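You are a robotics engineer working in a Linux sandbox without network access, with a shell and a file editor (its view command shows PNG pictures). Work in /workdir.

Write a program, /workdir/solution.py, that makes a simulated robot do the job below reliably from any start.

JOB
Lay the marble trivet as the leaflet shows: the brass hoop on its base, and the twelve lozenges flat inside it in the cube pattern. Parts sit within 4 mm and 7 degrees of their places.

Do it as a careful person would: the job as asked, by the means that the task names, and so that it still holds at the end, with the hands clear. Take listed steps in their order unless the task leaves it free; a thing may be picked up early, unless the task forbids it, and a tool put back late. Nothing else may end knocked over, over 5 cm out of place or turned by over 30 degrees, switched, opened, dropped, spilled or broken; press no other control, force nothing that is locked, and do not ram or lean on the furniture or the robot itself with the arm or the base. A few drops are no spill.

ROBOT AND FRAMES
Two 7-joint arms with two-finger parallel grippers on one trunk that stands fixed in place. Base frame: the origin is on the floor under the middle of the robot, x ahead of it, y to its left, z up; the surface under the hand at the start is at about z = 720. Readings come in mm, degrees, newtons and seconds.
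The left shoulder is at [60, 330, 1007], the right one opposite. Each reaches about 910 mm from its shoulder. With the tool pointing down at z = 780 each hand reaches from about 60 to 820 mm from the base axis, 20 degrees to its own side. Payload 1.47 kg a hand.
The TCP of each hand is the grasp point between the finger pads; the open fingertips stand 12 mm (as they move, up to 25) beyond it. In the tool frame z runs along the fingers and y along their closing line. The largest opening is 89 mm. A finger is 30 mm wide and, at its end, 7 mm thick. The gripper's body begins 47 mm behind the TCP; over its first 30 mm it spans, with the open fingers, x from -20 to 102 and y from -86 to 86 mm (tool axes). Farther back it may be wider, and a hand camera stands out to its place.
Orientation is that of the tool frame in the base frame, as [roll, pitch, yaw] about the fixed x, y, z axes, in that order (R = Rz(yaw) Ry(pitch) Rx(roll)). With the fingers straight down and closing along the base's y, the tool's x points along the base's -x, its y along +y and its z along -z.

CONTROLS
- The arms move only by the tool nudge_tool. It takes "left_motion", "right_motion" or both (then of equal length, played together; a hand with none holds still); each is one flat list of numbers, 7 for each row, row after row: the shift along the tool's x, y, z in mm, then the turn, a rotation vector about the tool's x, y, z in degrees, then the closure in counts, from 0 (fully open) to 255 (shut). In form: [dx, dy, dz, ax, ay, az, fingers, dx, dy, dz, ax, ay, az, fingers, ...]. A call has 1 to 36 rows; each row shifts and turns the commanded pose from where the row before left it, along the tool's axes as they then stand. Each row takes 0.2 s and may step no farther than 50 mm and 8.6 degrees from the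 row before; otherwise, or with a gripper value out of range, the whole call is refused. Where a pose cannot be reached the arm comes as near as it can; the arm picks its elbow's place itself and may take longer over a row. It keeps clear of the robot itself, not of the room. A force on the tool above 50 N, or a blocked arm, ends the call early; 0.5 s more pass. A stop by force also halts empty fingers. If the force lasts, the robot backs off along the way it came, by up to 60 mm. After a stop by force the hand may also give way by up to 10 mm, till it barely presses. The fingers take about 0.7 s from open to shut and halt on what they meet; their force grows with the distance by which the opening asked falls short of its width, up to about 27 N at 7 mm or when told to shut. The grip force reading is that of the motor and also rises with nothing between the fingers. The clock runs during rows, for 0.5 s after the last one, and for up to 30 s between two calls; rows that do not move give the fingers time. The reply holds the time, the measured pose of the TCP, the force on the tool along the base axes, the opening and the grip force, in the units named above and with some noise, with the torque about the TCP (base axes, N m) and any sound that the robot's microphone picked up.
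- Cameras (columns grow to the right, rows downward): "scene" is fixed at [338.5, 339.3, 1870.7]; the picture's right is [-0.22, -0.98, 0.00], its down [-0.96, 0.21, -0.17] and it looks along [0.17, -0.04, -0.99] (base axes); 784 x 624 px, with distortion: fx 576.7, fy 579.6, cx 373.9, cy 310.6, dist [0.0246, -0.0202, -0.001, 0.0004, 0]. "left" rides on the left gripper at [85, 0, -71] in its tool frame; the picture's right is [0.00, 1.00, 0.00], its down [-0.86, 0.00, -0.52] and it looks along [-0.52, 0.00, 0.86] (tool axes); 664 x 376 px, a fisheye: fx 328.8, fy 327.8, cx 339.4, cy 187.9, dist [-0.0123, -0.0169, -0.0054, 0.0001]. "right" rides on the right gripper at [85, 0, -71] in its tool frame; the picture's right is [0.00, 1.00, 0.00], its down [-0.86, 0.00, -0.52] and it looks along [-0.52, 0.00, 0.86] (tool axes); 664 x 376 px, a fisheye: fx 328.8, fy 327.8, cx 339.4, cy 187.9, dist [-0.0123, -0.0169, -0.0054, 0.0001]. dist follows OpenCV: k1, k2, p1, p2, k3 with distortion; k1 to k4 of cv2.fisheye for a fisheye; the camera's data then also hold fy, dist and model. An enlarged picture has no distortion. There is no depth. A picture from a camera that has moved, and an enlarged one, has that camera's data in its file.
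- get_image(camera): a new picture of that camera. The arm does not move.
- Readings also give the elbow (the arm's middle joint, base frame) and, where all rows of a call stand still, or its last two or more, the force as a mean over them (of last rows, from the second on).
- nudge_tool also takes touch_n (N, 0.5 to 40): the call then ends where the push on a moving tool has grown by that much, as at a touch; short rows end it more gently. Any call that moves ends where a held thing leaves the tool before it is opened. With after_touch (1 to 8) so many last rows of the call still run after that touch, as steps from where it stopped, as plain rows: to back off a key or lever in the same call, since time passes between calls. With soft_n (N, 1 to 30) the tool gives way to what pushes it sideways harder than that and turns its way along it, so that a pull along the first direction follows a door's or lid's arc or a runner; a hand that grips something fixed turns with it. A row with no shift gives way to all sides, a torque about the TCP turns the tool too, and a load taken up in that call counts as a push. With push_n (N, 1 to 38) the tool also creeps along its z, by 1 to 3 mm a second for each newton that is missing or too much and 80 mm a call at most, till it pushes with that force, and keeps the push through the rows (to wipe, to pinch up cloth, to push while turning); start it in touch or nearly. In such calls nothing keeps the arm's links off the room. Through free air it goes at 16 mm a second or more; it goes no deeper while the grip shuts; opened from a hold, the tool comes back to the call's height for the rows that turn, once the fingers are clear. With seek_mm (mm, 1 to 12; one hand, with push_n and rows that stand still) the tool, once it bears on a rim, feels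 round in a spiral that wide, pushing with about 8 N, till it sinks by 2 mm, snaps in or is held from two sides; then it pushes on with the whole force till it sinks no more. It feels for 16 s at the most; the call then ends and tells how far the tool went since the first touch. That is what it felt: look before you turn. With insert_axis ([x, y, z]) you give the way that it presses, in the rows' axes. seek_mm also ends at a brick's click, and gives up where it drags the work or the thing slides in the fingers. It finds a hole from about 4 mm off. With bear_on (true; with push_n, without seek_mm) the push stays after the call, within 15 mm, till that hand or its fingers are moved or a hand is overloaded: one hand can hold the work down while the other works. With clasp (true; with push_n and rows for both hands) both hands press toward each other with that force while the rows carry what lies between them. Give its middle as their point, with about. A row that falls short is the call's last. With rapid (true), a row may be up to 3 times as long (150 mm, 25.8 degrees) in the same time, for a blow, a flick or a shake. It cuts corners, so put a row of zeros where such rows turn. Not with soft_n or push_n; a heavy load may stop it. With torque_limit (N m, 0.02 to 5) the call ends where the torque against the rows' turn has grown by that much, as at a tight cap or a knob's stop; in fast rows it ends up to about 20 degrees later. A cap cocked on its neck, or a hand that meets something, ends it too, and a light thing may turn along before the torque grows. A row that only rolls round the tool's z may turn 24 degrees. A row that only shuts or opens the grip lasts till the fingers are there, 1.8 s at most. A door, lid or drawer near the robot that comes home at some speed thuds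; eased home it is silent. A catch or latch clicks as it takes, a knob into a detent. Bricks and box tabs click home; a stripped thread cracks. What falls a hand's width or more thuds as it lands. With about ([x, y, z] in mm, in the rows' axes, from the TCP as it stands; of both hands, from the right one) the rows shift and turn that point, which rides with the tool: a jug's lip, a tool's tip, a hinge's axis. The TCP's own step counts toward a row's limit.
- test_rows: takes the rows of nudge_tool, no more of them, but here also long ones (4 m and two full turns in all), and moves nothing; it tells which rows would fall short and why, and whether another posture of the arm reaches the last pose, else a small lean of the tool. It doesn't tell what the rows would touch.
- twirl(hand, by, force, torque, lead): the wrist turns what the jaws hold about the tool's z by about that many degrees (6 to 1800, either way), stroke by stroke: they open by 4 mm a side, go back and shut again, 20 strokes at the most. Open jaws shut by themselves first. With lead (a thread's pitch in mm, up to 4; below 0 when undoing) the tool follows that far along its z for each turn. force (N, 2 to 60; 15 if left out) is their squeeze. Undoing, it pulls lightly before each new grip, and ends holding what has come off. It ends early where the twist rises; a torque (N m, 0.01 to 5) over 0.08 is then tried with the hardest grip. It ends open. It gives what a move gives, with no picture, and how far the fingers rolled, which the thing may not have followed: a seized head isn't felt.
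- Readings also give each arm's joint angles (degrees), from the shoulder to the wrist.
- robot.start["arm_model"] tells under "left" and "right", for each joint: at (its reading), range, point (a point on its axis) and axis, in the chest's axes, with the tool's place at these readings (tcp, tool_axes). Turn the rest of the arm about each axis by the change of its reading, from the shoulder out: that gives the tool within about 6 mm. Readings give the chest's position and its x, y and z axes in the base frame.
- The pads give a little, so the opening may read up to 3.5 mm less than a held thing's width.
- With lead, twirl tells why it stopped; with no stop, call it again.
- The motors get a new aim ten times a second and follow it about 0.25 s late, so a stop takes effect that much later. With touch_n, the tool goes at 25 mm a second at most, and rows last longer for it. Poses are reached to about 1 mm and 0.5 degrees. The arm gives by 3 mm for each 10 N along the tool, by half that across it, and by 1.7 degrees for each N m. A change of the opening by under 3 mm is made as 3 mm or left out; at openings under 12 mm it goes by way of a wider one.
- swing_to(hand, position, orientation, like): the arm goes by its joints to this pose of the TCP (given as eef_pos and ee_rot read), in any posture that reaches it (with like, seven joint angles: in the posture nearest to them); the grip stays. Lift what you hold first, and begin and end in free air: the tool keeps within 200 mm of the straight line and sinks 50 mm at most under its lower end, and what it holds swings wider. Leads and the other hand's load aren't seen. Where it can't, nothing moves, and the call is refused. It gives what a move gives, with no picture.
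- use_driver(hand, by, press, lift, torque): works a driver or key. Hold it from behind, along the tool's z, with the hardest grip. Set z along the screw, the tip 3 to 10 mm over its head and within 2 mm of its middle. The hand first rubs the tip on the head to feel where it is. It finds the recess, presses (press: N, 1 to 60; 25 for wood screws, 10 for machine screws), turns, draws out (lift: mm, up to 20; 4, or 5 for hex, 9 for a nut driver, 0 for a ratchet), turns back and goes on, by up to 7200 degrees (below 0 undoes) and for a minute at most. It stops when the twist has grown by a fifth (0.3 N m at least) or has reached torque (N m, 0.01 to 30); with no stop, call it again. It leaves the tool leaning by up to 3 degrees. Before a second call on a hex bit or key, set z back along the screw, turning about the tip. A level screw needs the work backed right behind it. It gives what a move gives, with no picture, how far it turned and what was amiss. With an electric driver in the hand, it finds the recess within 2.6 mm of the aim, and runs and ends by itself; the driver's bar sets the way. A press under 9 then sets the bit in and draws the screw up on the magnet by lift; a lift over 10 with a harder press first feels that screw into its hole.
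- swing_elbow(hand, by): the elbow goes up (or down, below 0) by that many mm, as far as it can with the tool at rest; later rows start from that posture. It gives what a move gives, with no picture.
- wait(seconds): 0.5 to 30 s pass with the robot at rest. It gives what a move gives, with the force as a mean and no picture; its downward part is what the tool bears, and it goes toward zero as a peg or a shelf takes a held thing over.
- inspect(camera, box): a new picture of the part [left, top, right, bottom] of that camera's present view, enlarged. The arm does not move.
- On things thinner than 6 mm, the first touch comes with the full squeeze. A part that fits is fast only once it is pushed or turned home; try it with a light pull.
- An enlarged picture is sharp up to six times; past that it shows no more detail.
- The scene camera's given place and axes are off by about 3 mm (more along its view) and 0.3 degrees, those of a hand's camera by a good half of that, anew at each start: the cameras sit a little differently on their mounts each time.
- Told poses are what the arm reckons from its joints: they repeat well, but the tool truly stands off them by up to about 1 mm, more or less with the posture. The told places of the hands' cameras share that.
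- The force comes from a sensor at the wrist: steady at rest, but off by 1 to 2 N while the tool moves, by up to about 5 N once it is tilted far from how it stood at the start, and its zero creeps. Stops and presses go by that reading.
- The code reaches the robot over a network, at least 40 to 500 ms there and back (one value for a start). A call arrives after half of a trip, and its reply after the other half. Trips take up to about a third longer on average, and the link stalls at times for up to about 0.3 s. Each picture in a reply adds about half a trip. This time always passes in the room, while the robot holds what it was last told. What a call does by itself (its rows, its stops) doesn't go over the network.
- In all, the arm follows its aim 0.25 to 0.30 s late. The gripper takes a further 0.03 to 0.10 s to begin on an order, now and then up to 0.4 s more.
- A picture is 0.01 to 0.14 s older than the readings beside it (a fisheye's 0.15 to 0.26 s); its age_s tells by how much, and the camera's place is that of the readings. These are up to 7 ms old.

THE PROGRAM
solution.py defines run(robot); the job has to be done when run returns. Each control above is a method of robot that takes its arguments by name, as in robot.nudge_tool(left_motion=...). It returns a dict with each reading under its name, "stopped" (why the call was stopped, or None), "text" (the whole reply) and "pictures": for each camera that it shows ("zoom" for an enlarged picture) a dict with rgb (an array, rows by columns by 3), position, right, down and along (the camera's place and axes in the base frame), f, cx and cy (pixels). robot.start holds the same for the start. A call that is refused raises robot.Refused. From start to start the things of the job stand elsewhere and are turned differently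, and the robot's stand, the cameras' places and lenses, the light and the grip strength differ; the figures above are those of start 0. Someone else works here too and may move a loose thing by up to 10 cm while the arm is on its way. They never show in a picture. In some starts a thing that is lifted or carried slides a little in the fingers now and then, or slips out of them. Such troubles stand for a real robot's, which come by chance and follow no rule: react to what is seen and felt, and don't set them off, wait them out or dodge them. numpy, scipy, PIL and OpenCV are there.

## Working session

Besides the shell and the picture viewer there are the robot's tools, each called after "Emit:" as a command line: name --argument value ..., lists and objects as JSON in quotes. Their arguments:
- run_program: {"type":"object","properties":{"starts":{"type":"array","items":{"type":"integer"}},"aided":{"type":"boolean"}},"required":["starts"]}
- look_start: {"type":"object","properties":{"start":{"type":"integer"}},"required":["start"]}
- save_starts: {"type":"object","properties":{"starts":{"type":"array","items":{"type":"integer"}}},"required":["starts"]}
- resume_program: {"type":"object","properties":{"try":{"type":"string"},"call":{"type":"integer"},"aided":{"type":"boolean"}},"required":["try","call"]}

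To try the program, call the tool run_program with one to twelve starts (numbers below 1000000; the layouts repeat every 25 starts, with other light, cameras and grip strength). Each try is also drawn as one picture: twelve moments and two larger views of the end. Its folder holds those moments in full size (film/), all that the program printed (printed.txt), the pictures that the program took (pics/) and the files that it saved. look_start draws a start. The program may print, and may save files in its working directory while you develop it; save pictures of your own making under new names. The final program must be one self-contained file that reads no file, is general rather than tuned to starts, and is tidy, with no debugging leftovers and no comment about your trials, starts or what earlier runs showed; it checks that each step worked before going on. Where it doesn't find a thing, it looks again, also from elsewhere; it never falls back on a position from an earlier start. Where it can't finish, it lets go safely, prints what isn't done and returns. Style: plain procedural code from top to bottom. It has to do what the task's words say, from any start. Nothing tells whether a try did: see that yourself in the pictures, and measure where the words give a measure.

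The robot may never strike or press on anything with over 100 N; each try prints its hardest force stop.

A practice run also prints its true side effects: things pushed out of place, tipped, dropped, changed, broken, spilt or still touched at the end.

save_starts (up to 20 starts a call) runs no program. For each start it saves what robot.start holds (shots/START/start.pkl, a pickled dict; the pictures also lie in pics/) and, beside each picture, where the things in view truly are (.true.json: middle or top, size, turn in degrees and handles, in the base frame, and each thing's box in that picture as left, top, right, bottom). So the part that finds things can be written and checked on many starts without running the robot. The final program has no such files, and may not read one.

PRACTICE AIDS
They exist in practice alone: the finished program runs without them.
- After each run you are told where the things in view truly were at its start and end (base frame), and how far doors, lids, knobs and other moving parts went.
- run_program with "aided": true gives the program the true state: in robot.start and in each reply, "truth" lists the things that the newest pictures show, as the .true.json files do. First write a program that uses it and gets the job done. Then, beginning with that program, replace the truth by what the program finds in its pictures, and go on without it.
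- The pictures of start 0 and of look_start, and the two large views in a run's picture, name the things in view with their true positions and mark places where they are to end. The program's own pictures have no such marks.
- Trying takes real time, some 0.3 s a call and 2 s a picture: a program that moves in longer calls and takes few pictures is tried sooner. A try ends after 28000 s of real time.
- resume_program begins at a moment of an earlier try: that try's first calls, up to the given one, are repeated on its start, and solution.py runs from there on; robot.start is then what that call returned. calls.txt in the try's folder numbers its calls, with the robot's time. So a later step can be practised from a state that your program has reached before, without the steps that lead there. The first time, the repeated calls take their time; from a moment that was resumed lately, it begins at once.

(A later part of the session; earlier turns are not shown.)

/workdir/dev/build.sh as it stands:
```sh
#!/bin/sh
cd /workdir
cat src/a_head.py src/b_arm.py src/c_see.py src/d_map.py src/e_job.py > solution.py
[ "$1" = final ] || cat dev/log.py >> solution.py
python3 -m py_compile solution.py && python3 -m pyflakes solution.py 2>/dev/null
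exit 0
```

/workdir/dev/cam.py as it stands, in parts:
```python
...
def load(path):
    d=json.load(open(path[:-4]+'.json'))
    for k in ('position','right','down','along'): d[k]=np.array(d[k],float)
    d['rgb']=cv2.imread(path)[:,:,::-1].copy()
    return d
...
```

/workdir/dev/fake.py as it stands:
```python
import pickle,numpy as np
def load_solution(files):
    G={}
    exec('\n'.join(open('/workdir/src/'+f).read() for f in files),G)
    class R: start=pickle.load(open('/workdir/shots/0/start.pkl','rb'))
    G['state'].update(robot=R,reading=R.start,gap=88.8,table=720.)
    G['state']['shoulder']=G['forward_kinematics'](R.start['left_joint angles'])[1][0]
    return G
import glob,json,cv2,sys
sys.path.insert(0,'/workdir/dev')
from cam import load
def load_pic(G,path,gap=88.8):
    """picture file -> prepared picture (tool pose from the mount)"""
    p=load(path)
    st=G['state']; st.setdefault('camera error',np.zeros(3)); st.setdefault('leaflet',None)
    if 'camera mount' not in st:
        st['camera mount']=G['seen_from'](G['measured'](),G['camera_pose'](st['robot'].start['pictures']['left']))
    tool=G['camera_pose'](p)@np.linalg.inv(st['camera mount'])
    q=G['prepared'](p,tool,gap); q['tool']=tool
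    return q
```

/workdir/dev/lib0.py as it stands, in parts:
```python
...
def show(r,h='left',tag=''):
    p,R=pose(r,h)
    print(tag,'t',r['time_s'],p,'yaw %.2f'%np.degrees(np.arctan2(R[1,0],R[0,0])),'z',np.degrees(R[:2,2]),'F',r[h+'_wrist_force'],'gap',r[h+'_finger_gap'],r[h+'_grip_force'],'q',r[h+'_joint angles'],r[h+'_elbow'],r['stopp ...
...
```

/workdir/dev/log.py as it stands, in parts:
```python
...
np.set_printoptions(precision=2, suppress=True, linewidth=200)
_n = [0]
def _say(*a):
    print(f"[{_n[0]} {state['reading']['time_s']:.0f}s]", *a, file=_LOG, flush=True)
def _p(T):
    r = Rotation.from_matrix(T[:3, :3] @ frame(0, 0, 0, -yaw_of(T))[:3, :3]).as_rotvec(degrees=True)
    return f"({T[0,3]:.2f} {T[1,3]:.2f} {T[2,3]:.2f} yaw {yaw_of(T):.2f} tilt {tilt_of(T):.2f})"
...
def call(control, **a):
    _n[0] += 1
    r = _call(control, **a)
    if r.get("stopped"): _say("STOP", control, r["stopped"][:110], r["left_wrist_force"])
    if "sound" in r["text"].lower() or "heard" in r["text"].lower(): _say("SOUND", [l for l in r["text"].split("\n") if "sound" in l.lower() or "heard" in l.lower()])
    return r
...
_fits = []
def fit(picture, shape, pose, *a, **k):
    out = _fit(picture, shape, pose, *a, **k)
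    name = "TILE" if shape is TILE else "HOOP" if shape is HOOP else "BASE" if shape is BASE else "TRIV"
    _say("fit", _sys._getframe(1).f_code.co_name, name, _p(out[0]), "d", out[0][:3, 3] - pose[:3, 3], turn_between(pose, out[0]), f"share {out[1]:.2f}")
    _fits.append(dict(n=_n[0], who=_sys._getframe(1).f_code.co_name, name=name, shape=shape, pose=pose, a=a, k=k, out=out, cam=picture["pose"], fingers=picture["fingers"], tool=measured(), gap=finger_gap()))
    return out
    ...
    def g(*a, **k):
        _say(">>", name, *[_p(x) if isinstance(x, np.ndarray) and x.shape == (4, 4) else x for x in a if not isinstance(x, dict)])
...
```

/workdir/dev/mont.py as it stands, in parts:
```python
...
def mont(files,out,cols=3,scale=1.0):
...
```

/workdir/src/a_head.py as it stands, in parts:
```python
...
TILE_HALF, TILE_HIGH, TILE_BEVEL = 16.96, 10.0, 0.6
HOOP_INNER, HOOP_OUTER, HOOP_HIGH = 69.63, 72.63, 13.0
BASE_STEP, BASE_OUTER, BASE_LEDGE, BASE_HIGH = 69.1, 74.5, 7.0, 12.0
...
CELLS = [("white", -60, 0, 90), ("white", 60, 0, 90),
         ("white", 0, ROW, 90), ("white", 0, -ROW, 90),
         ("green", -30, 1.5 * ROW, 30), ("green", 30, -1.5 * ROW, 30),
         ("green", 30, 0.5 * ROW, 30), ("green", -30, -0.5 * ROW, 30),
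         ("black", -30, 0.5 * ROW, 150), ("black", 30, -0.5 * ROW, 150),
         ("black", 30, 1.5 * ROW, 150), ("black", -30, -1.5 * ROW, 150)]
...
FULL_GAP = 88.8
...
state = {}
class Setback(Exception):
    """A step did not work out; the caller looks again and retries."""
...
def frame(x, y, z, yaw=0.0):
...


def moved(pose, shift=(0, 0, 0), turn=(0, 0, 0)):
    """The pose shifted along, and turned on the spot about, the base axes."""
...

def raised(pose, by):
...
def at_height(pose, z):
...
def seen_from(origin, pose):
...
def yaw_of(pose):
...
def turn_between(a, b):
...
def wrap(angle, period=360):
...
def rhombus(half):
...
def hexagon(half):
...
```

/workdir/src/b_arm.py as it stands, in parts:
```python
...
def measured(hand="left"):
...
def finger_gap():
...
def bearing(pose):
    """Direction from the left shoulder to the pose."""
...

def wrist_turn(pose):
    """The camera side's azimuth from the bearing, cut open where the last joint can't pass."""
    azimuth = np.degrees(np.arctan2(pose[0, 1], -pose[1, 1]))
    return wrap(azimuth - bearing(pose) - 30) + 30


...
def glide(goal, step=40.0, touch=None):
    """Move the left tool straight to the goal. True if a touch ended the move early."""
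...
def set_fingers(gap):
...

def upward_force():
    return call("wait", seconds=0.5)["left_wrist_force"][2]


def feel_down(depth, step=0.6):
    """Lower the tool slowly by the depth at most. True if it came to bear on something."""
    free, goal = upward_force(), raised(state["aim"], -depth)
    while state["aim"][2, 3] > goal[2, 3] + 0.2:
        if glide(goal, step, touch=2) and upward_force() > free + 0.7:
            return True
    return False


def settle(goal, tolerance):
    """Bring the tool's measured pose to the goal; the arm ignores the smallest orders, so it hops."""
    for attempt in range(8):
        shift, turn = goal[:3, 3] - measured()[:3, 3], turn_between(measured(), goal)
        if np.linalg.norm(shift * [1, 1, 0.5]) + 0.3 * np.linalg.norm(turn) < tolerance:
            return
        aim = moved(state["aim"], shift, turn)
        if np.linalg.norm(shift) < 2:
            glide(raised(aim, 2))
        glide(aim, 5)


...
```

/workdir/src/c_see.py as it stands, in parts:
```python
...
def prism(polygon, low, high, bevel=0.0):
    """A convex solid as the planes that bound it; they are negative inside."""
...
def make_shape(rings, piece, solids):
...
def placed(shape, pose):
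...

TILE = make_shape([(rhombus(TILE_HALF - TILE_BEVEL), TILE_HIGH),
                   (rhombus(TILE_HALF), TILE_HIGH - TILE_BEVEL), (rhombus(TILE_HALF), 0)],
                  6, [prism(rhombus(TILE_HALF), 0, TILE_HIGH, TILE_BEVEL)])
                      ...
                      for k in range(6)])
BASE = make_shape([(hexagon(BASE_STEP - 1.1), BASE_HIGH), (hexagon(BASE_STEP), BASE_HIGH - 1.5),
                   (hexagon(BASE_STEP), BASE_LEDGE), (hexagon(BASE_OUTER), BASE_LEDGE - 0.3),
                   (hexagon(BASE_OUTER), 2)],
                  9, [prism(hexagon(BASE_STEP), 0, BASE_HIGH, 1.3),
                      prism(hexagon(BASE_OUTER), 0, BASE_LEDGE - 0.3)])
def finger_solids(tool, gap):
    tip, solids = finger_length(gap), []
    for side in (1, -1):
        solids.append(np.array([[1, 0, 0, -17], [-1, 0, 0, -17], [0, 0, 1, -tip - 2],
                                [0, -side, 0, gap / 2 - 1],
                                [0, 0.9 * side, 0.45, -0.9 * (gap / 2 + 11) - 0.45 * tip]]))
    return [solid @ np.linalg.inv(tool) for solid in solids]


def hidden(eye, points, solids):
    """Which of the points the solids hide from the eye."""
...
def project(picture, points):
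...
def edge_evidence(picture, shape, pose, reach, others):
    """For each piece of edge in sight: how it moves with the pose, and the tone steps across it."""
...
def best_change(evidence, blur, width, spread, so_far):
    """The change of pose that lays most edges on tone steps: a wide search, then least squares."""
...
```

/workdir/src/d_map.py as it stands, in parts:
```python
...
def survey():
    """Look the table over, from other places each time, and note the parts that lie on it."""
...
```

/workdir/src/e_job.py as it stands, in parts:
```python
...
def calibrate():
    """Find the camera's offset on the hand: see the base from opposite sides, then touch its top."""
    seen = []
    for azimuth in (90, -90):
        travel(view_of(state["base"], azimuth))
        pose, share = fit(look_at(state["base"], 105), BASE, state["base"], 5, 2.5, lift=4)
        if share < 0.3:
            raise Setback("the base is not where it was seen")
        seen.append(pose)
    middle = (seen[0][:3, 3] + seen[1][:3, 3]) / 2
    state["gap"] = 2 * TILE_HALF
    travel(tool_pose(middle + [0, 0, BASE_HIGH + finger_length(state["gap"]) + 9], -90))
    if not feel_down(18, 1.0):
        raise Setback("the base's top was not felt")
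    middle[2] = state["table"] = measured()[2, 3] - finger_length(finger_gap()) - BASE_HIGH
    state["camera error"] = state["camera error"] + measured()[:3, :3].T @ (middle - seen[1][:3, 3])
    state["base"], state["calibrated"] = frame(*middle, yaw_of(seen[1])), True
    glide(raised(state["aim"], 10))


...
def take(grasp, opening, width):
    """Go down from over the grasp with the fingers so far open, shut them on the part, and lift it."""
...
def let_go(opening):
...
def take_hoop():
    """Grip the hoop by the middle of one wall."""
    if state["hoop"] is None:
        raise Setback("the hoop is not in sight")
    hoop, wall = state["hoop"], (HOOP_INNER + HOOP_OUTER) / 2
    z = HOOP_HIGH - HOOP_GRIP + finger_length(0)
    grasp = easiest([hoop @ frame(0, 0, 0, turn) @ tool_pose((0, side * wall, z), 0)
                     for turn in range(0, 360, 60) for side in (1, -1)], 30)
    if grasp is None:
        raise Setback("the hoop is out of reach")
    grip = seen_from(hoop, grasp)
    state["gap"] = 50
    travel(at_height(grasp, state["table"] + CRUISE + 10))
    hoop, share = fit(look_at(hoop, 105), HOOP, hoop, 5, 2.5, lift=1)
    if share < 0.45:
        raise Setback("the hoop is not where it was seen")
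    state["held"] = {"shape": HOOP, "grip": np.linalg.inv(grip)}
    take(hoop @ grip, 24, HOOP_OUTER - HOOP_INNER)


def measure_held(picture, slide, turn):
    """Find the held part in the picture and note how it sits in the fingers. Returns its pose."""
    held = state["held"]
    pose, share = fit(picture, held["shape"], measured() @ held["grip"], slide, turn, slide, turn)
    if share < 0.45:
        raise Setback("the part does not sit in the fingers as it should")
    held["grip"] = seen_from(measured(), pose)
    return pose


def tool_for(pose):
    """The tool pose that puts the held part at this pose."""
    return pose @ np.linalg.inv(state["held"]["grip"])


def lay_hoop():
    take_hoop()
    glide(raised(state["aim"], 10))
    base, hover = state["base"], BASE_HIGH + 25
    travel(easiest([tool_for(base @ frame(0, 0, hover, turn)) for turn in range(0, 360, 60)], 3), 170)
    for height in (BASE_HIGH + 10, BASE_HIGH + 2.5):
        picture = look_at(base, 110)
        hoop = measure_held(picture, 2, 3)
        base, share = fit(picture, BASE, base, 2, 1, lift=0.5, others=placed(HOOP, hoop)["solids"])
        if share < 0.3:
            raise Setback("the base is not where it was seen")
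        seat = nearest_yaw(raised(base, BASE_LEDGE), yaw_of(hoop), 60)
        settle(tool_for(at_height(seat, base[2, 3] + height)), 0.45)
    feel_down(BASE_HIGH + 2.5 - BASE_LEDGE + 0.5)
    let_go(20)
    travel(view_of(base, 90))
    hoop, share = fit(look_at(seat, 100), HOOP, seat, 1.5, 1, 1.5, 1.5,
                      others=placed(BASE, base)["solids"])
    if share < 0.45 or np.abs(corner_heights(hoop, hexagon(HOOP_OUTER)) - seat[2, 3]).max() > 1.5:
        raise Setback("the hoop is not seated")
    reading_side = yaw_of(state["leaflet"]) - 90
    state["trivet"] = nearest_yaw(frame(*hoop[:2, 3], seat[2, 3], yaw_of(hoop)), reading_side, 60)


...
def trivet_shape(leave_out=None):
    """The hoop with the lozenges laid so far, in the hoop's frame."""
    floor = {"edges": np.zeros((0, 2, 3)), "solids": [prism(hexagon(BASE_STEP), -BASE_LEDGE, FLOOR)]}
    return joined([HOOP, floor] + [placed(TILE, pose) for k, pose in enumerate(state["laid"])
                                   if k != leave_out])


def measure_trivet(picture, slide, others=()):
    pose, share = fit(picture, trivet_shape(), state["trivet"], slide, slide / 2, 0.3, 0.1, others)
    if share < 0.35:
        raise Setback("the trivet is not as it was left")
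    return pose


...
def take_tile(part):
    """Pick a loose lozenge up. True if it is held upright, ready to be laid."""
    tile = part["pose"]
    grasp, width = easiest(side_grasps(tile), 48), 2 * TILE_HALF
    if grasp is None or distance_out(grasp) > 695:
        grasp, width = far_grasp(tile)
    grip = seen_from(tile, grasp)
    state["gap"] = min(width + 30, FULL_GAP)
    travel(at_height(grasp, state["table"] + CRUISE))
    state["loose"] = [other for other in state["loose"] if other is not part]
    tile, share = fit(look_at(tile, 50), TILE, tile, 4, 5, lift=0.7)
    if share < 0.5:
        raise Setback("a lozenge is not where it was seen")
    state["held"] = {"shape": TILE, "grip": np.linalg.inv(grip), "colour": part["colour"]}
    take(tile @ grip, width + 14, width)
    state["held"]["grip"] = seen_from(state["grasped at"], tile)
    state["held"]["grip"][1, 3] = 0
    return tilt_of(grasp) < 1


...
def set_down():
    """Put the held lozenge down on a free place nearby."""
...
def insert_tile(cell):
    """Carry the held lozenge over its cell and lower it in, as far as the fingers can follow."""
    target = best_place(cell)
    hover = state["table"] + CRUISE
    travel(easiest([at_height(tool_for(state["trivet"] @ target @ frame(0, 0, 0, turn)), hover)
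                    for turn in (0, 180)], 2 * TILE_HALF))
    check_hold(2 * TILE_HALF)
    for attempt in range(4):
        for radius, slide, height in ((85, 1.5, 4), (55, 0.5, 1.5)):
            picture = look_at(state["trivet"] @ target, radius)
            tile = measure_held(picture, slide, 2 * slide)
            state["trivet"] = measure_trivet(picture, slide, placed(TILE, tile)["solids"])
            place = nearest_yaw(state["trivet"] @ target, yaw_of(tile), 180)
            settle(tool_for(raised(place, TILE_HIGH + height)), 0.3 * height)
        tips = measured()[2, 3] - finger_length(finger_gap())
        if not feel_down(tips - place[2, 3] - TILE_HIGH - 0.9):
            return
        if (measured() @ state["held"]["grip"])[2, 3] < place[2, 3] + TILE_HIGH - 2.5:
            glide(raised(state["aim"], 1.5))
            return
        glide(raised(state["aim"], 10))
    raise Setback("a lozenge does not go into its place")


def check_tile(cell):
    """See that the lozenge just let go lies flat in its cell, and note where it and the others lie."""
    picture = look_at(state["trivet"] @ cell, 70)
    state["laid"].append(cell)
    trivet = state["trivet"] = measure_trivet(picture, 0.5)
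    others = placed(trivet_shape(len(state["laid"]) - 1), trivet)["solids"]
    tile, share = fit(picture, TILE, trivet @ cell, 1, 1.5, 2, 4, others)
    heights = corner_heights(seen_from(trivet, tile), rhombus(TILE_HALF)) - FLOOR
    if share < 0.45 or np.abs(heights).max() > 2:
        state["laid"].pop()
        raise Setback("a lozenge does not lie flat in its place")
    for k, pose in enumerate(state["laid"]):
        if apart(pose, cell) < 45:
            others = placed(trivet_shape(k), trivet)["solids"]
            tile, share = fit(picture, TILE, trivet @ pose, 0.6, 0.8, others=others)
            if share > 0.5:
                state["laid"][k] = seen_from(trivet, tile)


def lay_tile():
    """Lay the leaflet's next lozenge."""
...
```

```bash
cd /workdir; ls runs/013_start3/pics | grep png | tr '\n' ' '; cat > dev/show.py <<'E'
import sys;sys.path.insert(0,'/workdir/dev')
from fake import *
from mont import mont
FILES=['a_head.py','b_arm.py','c_see.py','d_map.py']
G=load_solution(FILES);globals().update(G)
np.set_printoptions(precision=2,suppress=True,linewidth=200)
def fits(run):
    F=pickle.load(open(f'/workdir/runs/{run}/fits.pkl','rb'))
    return F
def picture_of(run,f):
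    c=glob.glob(f'/workdir/runs/{run}/pics/{f["n"]:03d}_*.png')[0]
    p=load_pic(G,c);p['pose']=f['cam'];p['fingers']=f['fingers'];return p
def overlay(p,shape,pose,others=(),k=2,crop=True,draw=True):
    im=cv2.resize(p['rgb'][:,:,::-1],None,fx=k,fy=k,interpolation=cv2.INTER_CUBIC)
    s=placed(shape,pose);m=s['edges'].mean(1)
    allp=project(p,m)
    m=m[~hidden(p['pose'][:3,3],m,s['solids']+p['fingers']+list(others))]
    if draw:
      for q in project(p,m): cv2.circle(im,tuple(np.rint(((q+.5)*k-.5)*16).astype(int).tolist()),20,(0,0,255),-1,cv2.LINE_AA,4)
    if crop:
        lo=np.maximum((allp.min(0)-40)*k,0).astype(int);hi=((allp.max(0)+40)*k).astype(int);im=im[lo[1]:hi[1],lo[0]:hi[0]]
    return im
E
python3 - <<'E'
exec(open('dev/show.py').read())
run='013_start3';F=[f for f in fits(run) if f['name']=='TILE']
mont([overlay(picture_of(run,f),TILE,f['out'][0],k=2 if i in(0,2) else 3) for i,f in enumerate(F)],'dev/a.png',2,1)
E
```

```text
000_left.png 000_right.png 000_scene.png 009_left.png 014_left.png 019_left.png 023_left.png 029_zoom.png 034_zoom.png 793_zoom.png 802_zoom.png 809_zoom.png 833_zoom.png 837_zoom.png 845_zoom.png 848_zoom.png 861_zoom.png Traceback (most recent call last):
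  File "<stdin>", line 3, in <module>
  File "<string>", line 11, in picture_of
IndexError: list index out of range
```

View /workdir/dev/a.png

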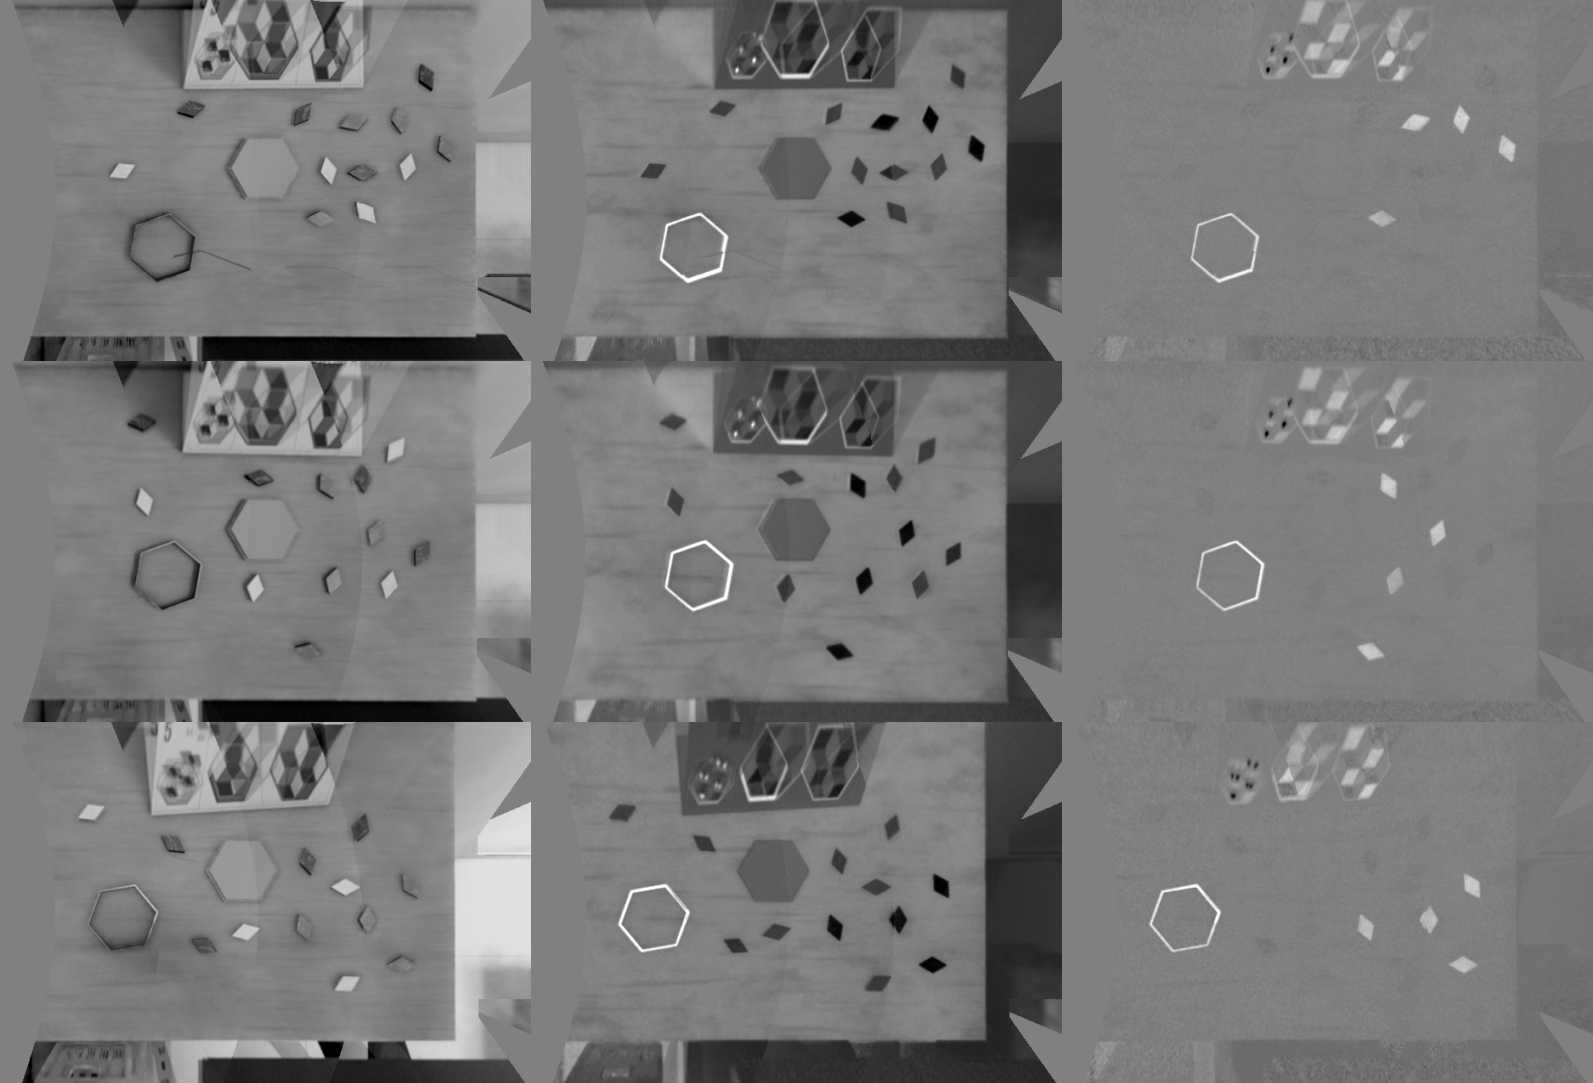

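```bash
cd /workdir; python3 - <<'E'
s=open('dev/show.py').read()
s=s.replace('''    c=glob.glob(f'/workdir/runs/{run}/pics/{f["n"]:03d}_*.png')[0]
''','''    C=sorted(glob.glob(f'/workdir/runs/{run}/pics/*_zoom.png')+glob.glob(f'/workdir/runs/{run}/pics/*_left.png'),key=lambda c:int(c.split('/')[-1].split('_')[0]))
    c=C[f['pic']] if 'pic' in f else C[5+sorted({g['n'] for g in fits(run)}).index(f['n'])]
''')
open('dev/show.py','w').write(s)
s=open('dev/log.py').read()
s=s.replace("_n = [0]","_n = [0, 0]").replace("    _n[0] += 1\n","    _n[0] += 1\n    _n[1] += control in ('inspect', 'get_image')\n").replace("dict(n=_n[0],","dict(n=_n[0], pic=_n[1],").replace('f"[{_n[0]} {state','f"[{_n[0]} p{_n[1]} {state')
open('dev/log.py','w').write(s)
E
python3 - <<'E'
exec(open('dev/show.py').read())
run='013_start3';F=[f for f in fits(run) if f['name']=='TILE']
mont([overlay(picture_of(run,f),TILE,f['out'][0],k=2 if i in(0,2) else 3) for i,f in enumerate(F)],'dev/a.png',2,1)
E
```

```text
(no output)
```

View /workdir/dev/a.png

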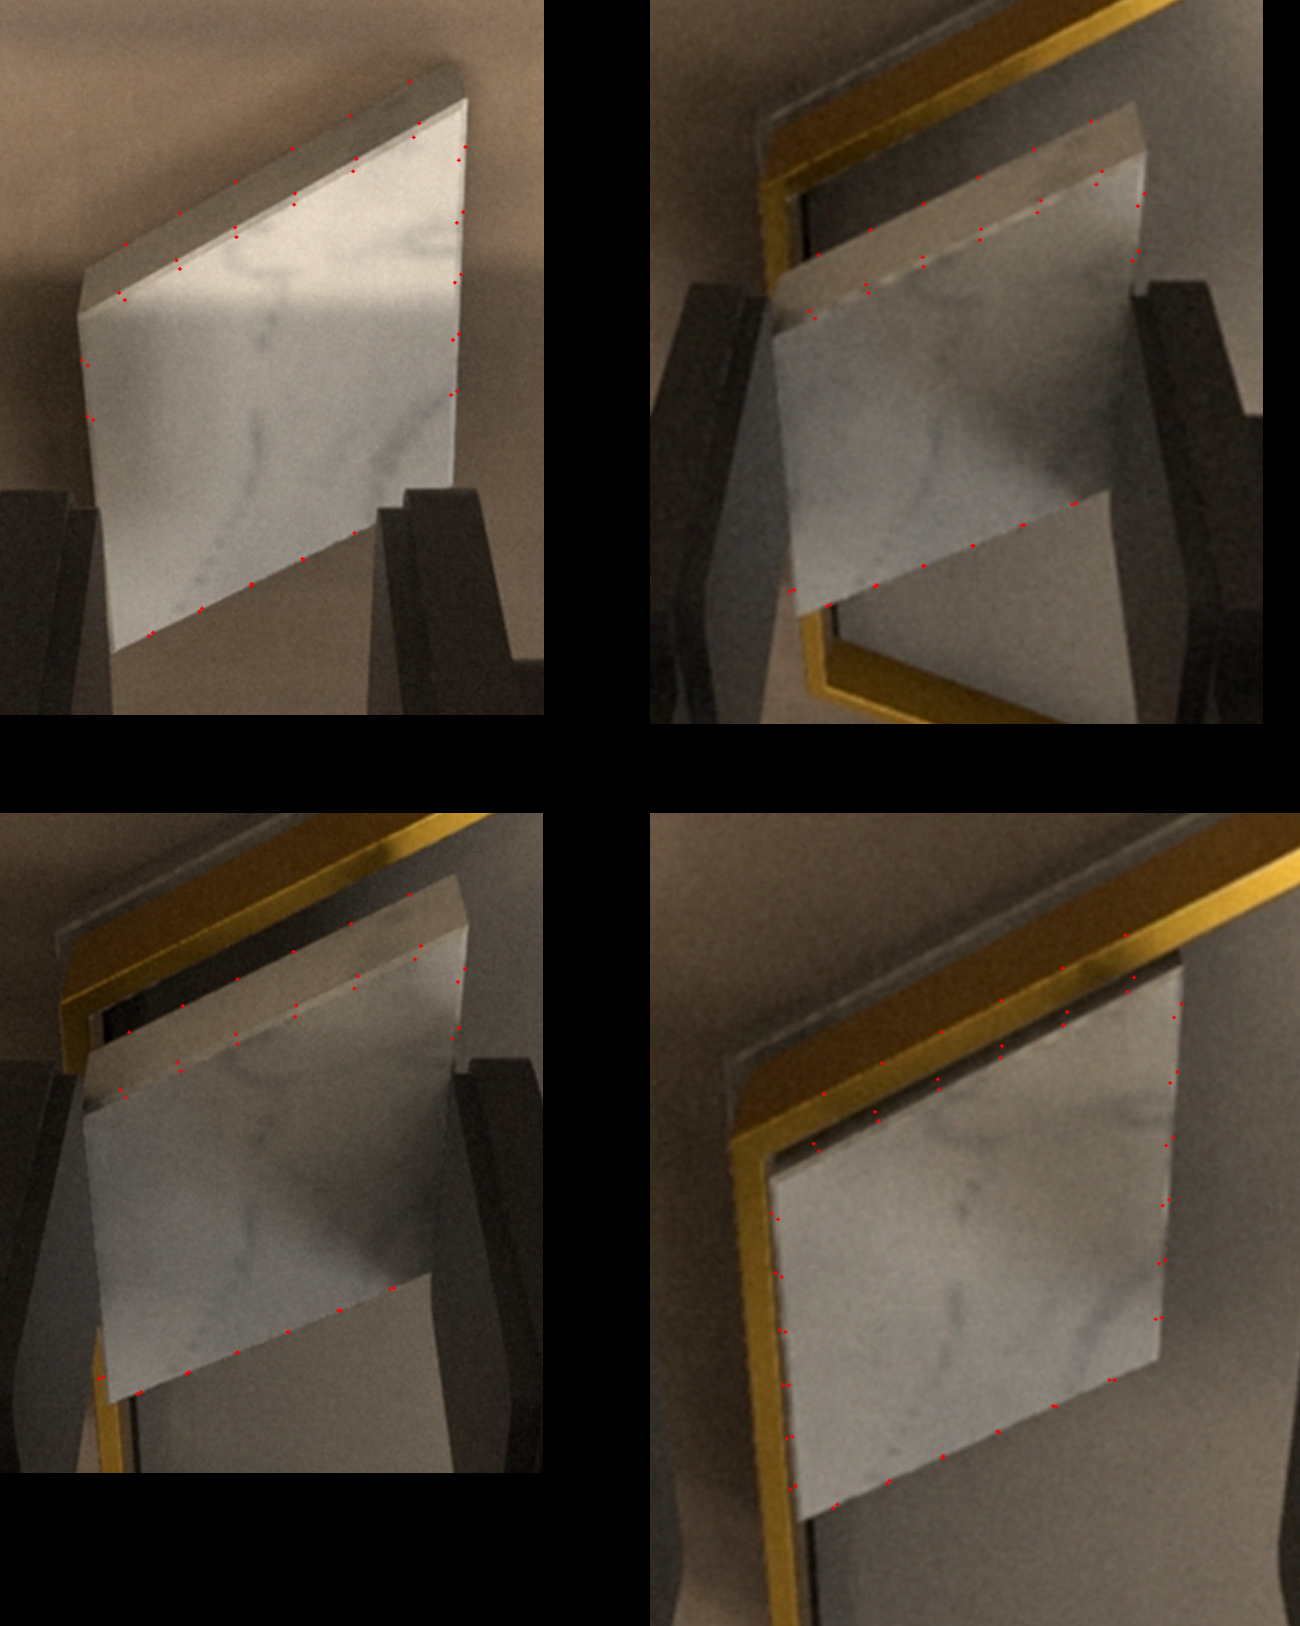

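```bash
cd /workdir; python3 - <<'E'
exec(open('dev/show.py').read())
run='013_start3';F=[f for f in fits(run) if f['name']=='TRIV' or (f['who']=='lay_hoop' and f['name']=='HOOP')]
ims=[]
for f in F:
    p=picture_of(run,f);sh=f['shape']
    oth=f['k'].get('others',f['a'][4] if len(f['a'])>4 else ())
    for z in (727.25,727.0):
        T,s=fit(p,sh,frame(605,330,z,yaw_of(f['out'][0])),1,.5,others=oth);print(f['n'],T[:3,3],round(yaw_of(T),2),round(s,2),p['f'],end=' | ')
    print(p['pose'][:3,3])
    ims.append(overlay(p,sh,T,oth,k=1.4,crop=False))
mont(ims[1:3],'dev/a.png',2,1)
E
```

```text
775 [604.95 330.17 727.26] -30.01 0.7 422.3 | 775 [604.99 330.2  727.01] -30.04 0.64 422.3 | [605.88 398.9  893.62]
787 [605.06 329.68 727.25] -90.11 0.8 427.3 | 787 [605.04 329.53 727.01] -90.05 0.77 427.3 | [678.13 430.83 858.12]
790 [604.74 329.63 727.25] -90.12 0.76 660.5 | 790 [604.49 329.62 727.  ] -90.06 0.76 660.5 | [675.99 431.93 852.02]
803 [604.89 329.56 727.25] -89.94 0.59 541.4 | 803 [604.71 329.52 727.  ] -89.99 0.58 541.4 | [676.19 431.13 859.02]
```

View /workdir/dev/a.png

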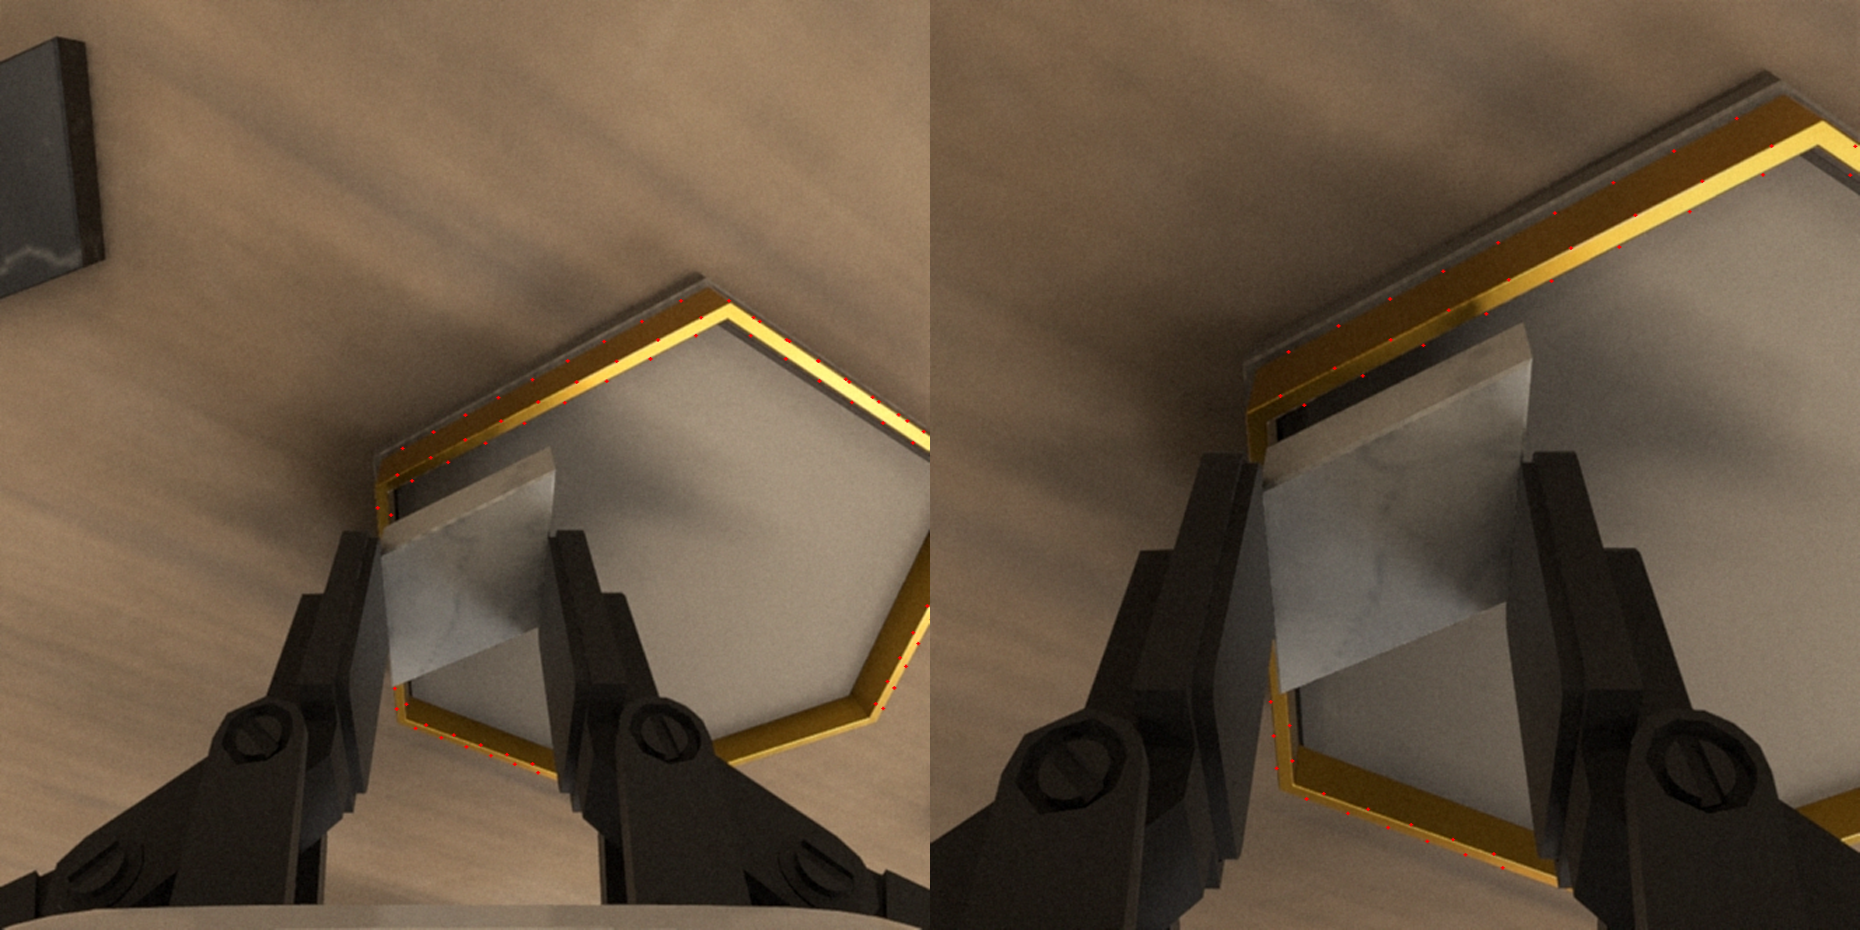

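```bash
cd /workdir; python3 - <<'E'
exec(open('dev/show.py').read())
run='013_start3';F=[f for f in fits(run) if f['name']=='TRIV' or f['name']=='HOOP']
P=[picture_of(run,f) for f in F]
def mk(b,mode):
    rings=[(hexagon(HOOP_INNER),0),(hexagon(HOOP_OUTER),0)]
    if mode=='mid': rings+=[(hexagon(HOOP_INNER+b/2),13-b/2),(hexagon(HOOP_OUTER-b/2),13-b/2)]
    if mode=='top': rings+=[(hexagon(HOOP_INNER+b),13),(hexagon(HOOP_OUTER-b),13)]
    if mode=='low': rings+=[(hexagon(HOOP_INNER),13-b),(hexagon(HOOP_OUTER),13-b)]
    return make_shape(rings,9,[prism(np.array([hexagon(HOOP_INNER)[k - 1], hexagon(HOOP_OUTER)[k - 1],hexagon(HOOP_OUTER)[k], hexagon(HOOP_INNER)[k]]), 0, HOOP_HIGH,b) for k in range(6)])
for b,mode in [(0,'mid'),(.3,'mid'),(.5,'mid'),(.3,'top'),(.15,'top'),(.3,'low')]:
    out=[]
    for f,p in zip(F,P):
        oth=list(f['k'].get('others',f['a'][4] if len(f['a'])>4 else ()))
        if f['name']=='TRIV': oth+=placed(BASE,frame(605,330,720.2,-90))['solids']
        T,s=fit(p,mk(b,mode),f['out'][0],1,.5,1,.5 if f['who']=='measure_held' else .05,others=oth);out.append((*T[:3,3],s))
    out=np.array(out);print(b,mode,out[:,3],out[:,3].mean().round(3),'z',out[[0,3,4,5,6],2],'x',out[3:,0])
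E
```

```text
0 mid [0.83 0.69 0.71 0.75 0.83 0.84 0.82] 0.781 z [720.32 727.55 727.07 726.69 727.04] x [605.03 605.   604.26 604.77]
0.3 mid [0.8  0.72 0.71 0.73 0.86 0.89 0.78] 0.785 z [720.53 727.73 727.25 727.16 727.37] x [605.02 605.03 604.58 604.99]
0.5 mid [0.76 0.7  0.73 0.59 0.8  0.75 0.68] 0.717 z [720.69 727.86 727.33 726.29 726.5 ] x [604.96 605.03 603.42 603.89]
0.3 top [0.71 0.62 0.65 0.57 0.74 0.73 0.67] 0.67 z [720.48 727.78 727.05 726.06 727.25] x [604.88 605.   603.38 605.07]
0.15 top [0.79 0.69 0.69 0.73 0.84 0.89 0.76] 0.77 z [720.37 727.58 727.11 727.01 727.21] x [605.02 605.03 604.59 604.98]
0.3 low [0.86 0.75 0.8  0.74 0.86 0.82 0.86] 0.811 z [720.63 727.86 727.38 726.95 727.36] x [605.03 605.01 604.21 604.8 ]
```

```bash
cd /workdir; python3 - <<'E'
import re
s=open('src/c_see.py').read()
a=s.index('TILE = make_shape'); b=s.index('BASE = make_shape')
s=s[:a]+'''TILE_RIM = [(rhombus(TILE_HALF - TILE_BEVEL), TILE_HIGH), (rhombus(TILE_HALF), TILE_HIGH - TILE_BEVEL)]
TILE_TOP = make_shape(TILE_RIM, 6, [prism(rhombus(TILE_HALF), 0, TILE_HIGH, TILE_BEVEL)])
TILE = make_shape(TILE_RIM + [(rhombus(TILE_HALF), 0)], 6, TILE_TOP["solids"])
HOOP = make_shape([(hexagon(HOOP_INNER + 0.1), HOOP_HIGH - 0.2), (hexagon(HOOP_INNER), 0),
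                   (hexagon(HOOP_OUTER - 0.1), HOOP_HIGH - 0.2), (hexagon(HOOP_OUTER), 0)],
                  9, [prism(np.array([hexagon(HOOP_INNER)[k - 1], hexagon(HOOP_OUTER)[k - 1],
                                      hexagon(HOOP_OUTER)[k], hexagon(HOOP_INNER)[k]]), 0, HOOP_HIGH, 0.3)
                      for k in range(6)])
'''+s[b:]
s=s.replace("[0, -side, 0, gap / 2 - 1],","[0, -side, 0, gap / 2 + 0.6],")
a=s.index('def fit(')
s=s[:a]+'''def leeway(slide, turn, lift=0.01, tilt=0.01):
    """How far a pose may be off: along x, y and z, and about them."""
    return np.array([slide, slide, lift, tilt, tilt, turn], float)


def fit(picture, shape, pose, spread, others=(), yaw=0.0):
    """Fit the shape's edges to the picture, from a pose off by about the spread (axes turned by yaw).

    Others are solids in the way. Returns the pose and the share of the edges in sight that were met.
    """
    axes = np.kron(np.eye(2), frame(0, 0, 0, yaw)[:3, :3])
    size = np.linalg.norm(shape["edges"][..., :2], axis=2).mean()
    width, so_far, share = spread, np.zeros(6), 0.0
    for stage in range(3):
        reach = 2 * max(width[:3].max(), np.radians(width[3:].max()) * size) + 1
        evidence = edge_evidence(picture, shape, pose, reach, list(others))
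        if evidence is None:
            return pose, 0.0
        motion, places, strength, span = evidence
        blur = max(0.8, span / 9) if stage < 2 else 0.8
        change, share = best_change((motion @ axes, places, strength, span), blur, width, spread, so_far)
        pose, so_far = moved(pose, *np.split(axes @ change, 2)), so_far + change
        width = np.minimum(spread, np.maximum(0.4 * width, 0.5))
    return pose, share


'''
open('src/c_see.py','w').write(s)

s=open('src/b_arm.py').read()
a=s.index('def upward_force'); b=s.index('def settle')
s=s[:a]+'''def feel_down(depth, step=0.6):
    """Lower the tool slowly by the depth at most. True if it touches, twice at the same height."""
    goal, touched_at = raised(state["aim"], -depth), np.inf
    while glide(goal, step, touch=2):
        if measured()[2, 3] > touched_at - 0.5 or state["aim"][2, 3] < goal[2, 3] + 0.5:
            return True
        touched_at = measured()[2, 3]
    return False


'''+s[b:]
s=s.replace('''def wrist_turn(pose):
    """The camera side's azimuth from the bearing, cut open where the last joint can't pass."""
    azimuth = np.degrees(np.arctan2(pose[0, 1], -pose[1, 1]))
    return wrap(azimuth - bearing(pose) - 30) + 30''','''def wrist_turn(pose):
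    """The camera side's azimuth from the bearing, cut open where the last joint can't pass."""
    return wrap(yaw_of(pose) - bearing(pose) - 30) + 30''')
open('src/b_arm.py','w').write(s)

s=open('src/e_job.py').read()
s=s.replace('BASE, state["base"], 5, 2.5, lift=4)','BASE, state["base"], leeway(5, 2.5, lift=4))')
s=s.replace('''    state["gap"] = 2 * TILE_HALF
''','''    set_fingers(2 * TILE_HALF)
''')
s=s.replace('''    state["gap"] = 50
''','''    set_fingers(70)
''')
s=s.replace('HOOP, hoop, 5, 2.5, lift=1)','HOOP, hoop, leeway(5, 2.5, lift=0.5))')
a=s.index('def measure_held'); b=s.index('def tool_for')
s=s[:a]+'''def measure_held(picture, spread):
    """The held part's pose in the picture and the share of its edges met; spread in the tool's axes."""
    held, tool = state["held"], measured()
    return fit(picture, held["shape"], tool @ held["grip"], np.array(spread), yaw=yaw_of(tool))


'''+s[b:]
s=s.replace('''        hoop = measure_held(picture, 2, 3)
        base, share = fit(picture, BASE, base, 2, 1, lift=0.5, others=placed(HOOP, hoop)["solids"])
''','''        hoop, share = measure_held(picture, [2, 1, 3, 3, 2, 1])
        if share < 0.45:
            raise Setback("the hoop does not sit in the fingers as it should")
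        state["held"]["grip"] = seen_from(measured(), hoop)
        base, share = fit(picture, BASE, base, leeway(2, 1), placed(HOOP, hoop)["solids"])
''')
s=s.replace('''HOOP, seat, 1.5, 1, 1.5, 1.5,
                      others=placed(BASE, base)["solids"])''','''HOOP, seat, leeway(1.5, 1, 1.5, 1.5),
                      placed(BASE, base)["solids"])''')
s=s.replace("settle(tool_for(at_height(seat, base[2, 3] + height)), 0.45)","settle(tool_for(at_height(seat, base[2, 3] + height)), 0.12 * (height - BASE_HIGH) + 0.25)")
s=s.replace('''[placed(TILE, pose) for k, pose in enumerate(state["laid"])''','''[placed(TILE_TOP, pose) for k, pose in enumerate(state["laid"])''')
s=s.replace('state["trivet"], slide, slide / 2, 0.3, 0.1, others)','state["trivet"], leeway(slide, slide / 2), others)')
s=s.replace('''    state["gap"] = min(width + 30, FULL_GAP)
''','''    set_fingers(min(width + 36, FULL_GAP))
''')
s=s.replace("TILE, tile, 4, 5, lift=0.7)","TILE, tile, leeway(4, 5, lift=0.05))")
s=s.replace('''    state["held"]["grip"] = seen_from(state["grasped at"], tile)
    state["held"]["grip"][1, 3] = 0
''','''    grip[[0, 2], 3] = seen_from(state["grasped at"], tile)[[0, 2], 3]
    state["held"]["grip"] = grip
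''').replace('''    grip = seen_from(tile, grasp)
    set_fingers(min''','''    grip = seen_from(grasp, tile)
    set_fingers(min''').replace('''"grip": np.linalg.inv(grip), "colour": part["colour"]}
    take(tile @ grip, width + 14, width)''','''"grip": grip, "colour": part["colour"]}
    take(tool_for(tile), width + 14, width)''')
s=s.replace('''            tile = measure_held(picture, slide, 2 * slide)
''','''            tile, share = measure_held(picture, [0.4, 0.3, 0.25, 0.1, 0.25, 0.25])
            measure_held(picture, [3, 0.3, 2, 0.1, 4, 0.25])
            state["held"]["grip"] = seen_from(measured(), tile)
''')
s=s.replace('''    tile, share = fit(picture, TILE, trivet @ cell, 1, 1.5, 2, 4, others)''','''    tile, share = fit(picture, TILE_TOP, trivet @ cell, leeway(1, 1.5, 2, 4), others)''')
s=s.replace("if share < 0.45 or np.abs(heights).max() > 2:","if share < 0.35 or np.abs(heights).max() > 4:")
s=s.replace("fit(picture, TILE, trivet @ pose, 0.6, 0.8, others=others)","fit(picture, TILE_TOP, trivet @ pose, leeway(0.6, 0.8), others)")
s=s.replace('''    lay_hoop()
    while len(state["laid"]) < len(CELLS):
        lay_tile()
''','''    setbacks = 0
    while len(state["laid"]) < len(CELLS) and setbacks < 4:
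        try:
            lay_hoop() if state["trivet"] is None else lay_tile()
        except Setback as setback:
            print(setback)
            setbacks += 1
            if state["held"] and abs(finger_gap() - 2 * TILE_HALF) < 3:
                set_down()
            let_go(FULL_GAP)
            survey()
''')
open('src/e_job.py','w').write(s)
s=open('dev/log.py').read()
s=s.replace('"TILE" if shape is TILE else','"TILE" if shape is TILE else "TOP" if shape is TILE_TOP else')
s=s.replace('''    _say("fit", _sys._getframe(1).f_code.co_name, name, _p(out[0]), "d", out[0][:3, 3] - pose[:3, 3], turn_between(pose, out[0]), f"share {out[1]:.2f}")''','''    A = frame(0, 0, 0, k.get("yaw", 0))[:3, :3].T
    _say("fit", _sys._getframe(1).f_code.co_name, name, _p(out[0]), "d", A @ (out[0][:3, 3] - pose[:3, 3]), A @ turn_between(pose, out[0]), f"share {out[1]:.2f}")''')
open('dev/log.py','w').write(s)
E
dev/build.sh
```

```text
(no output)
```

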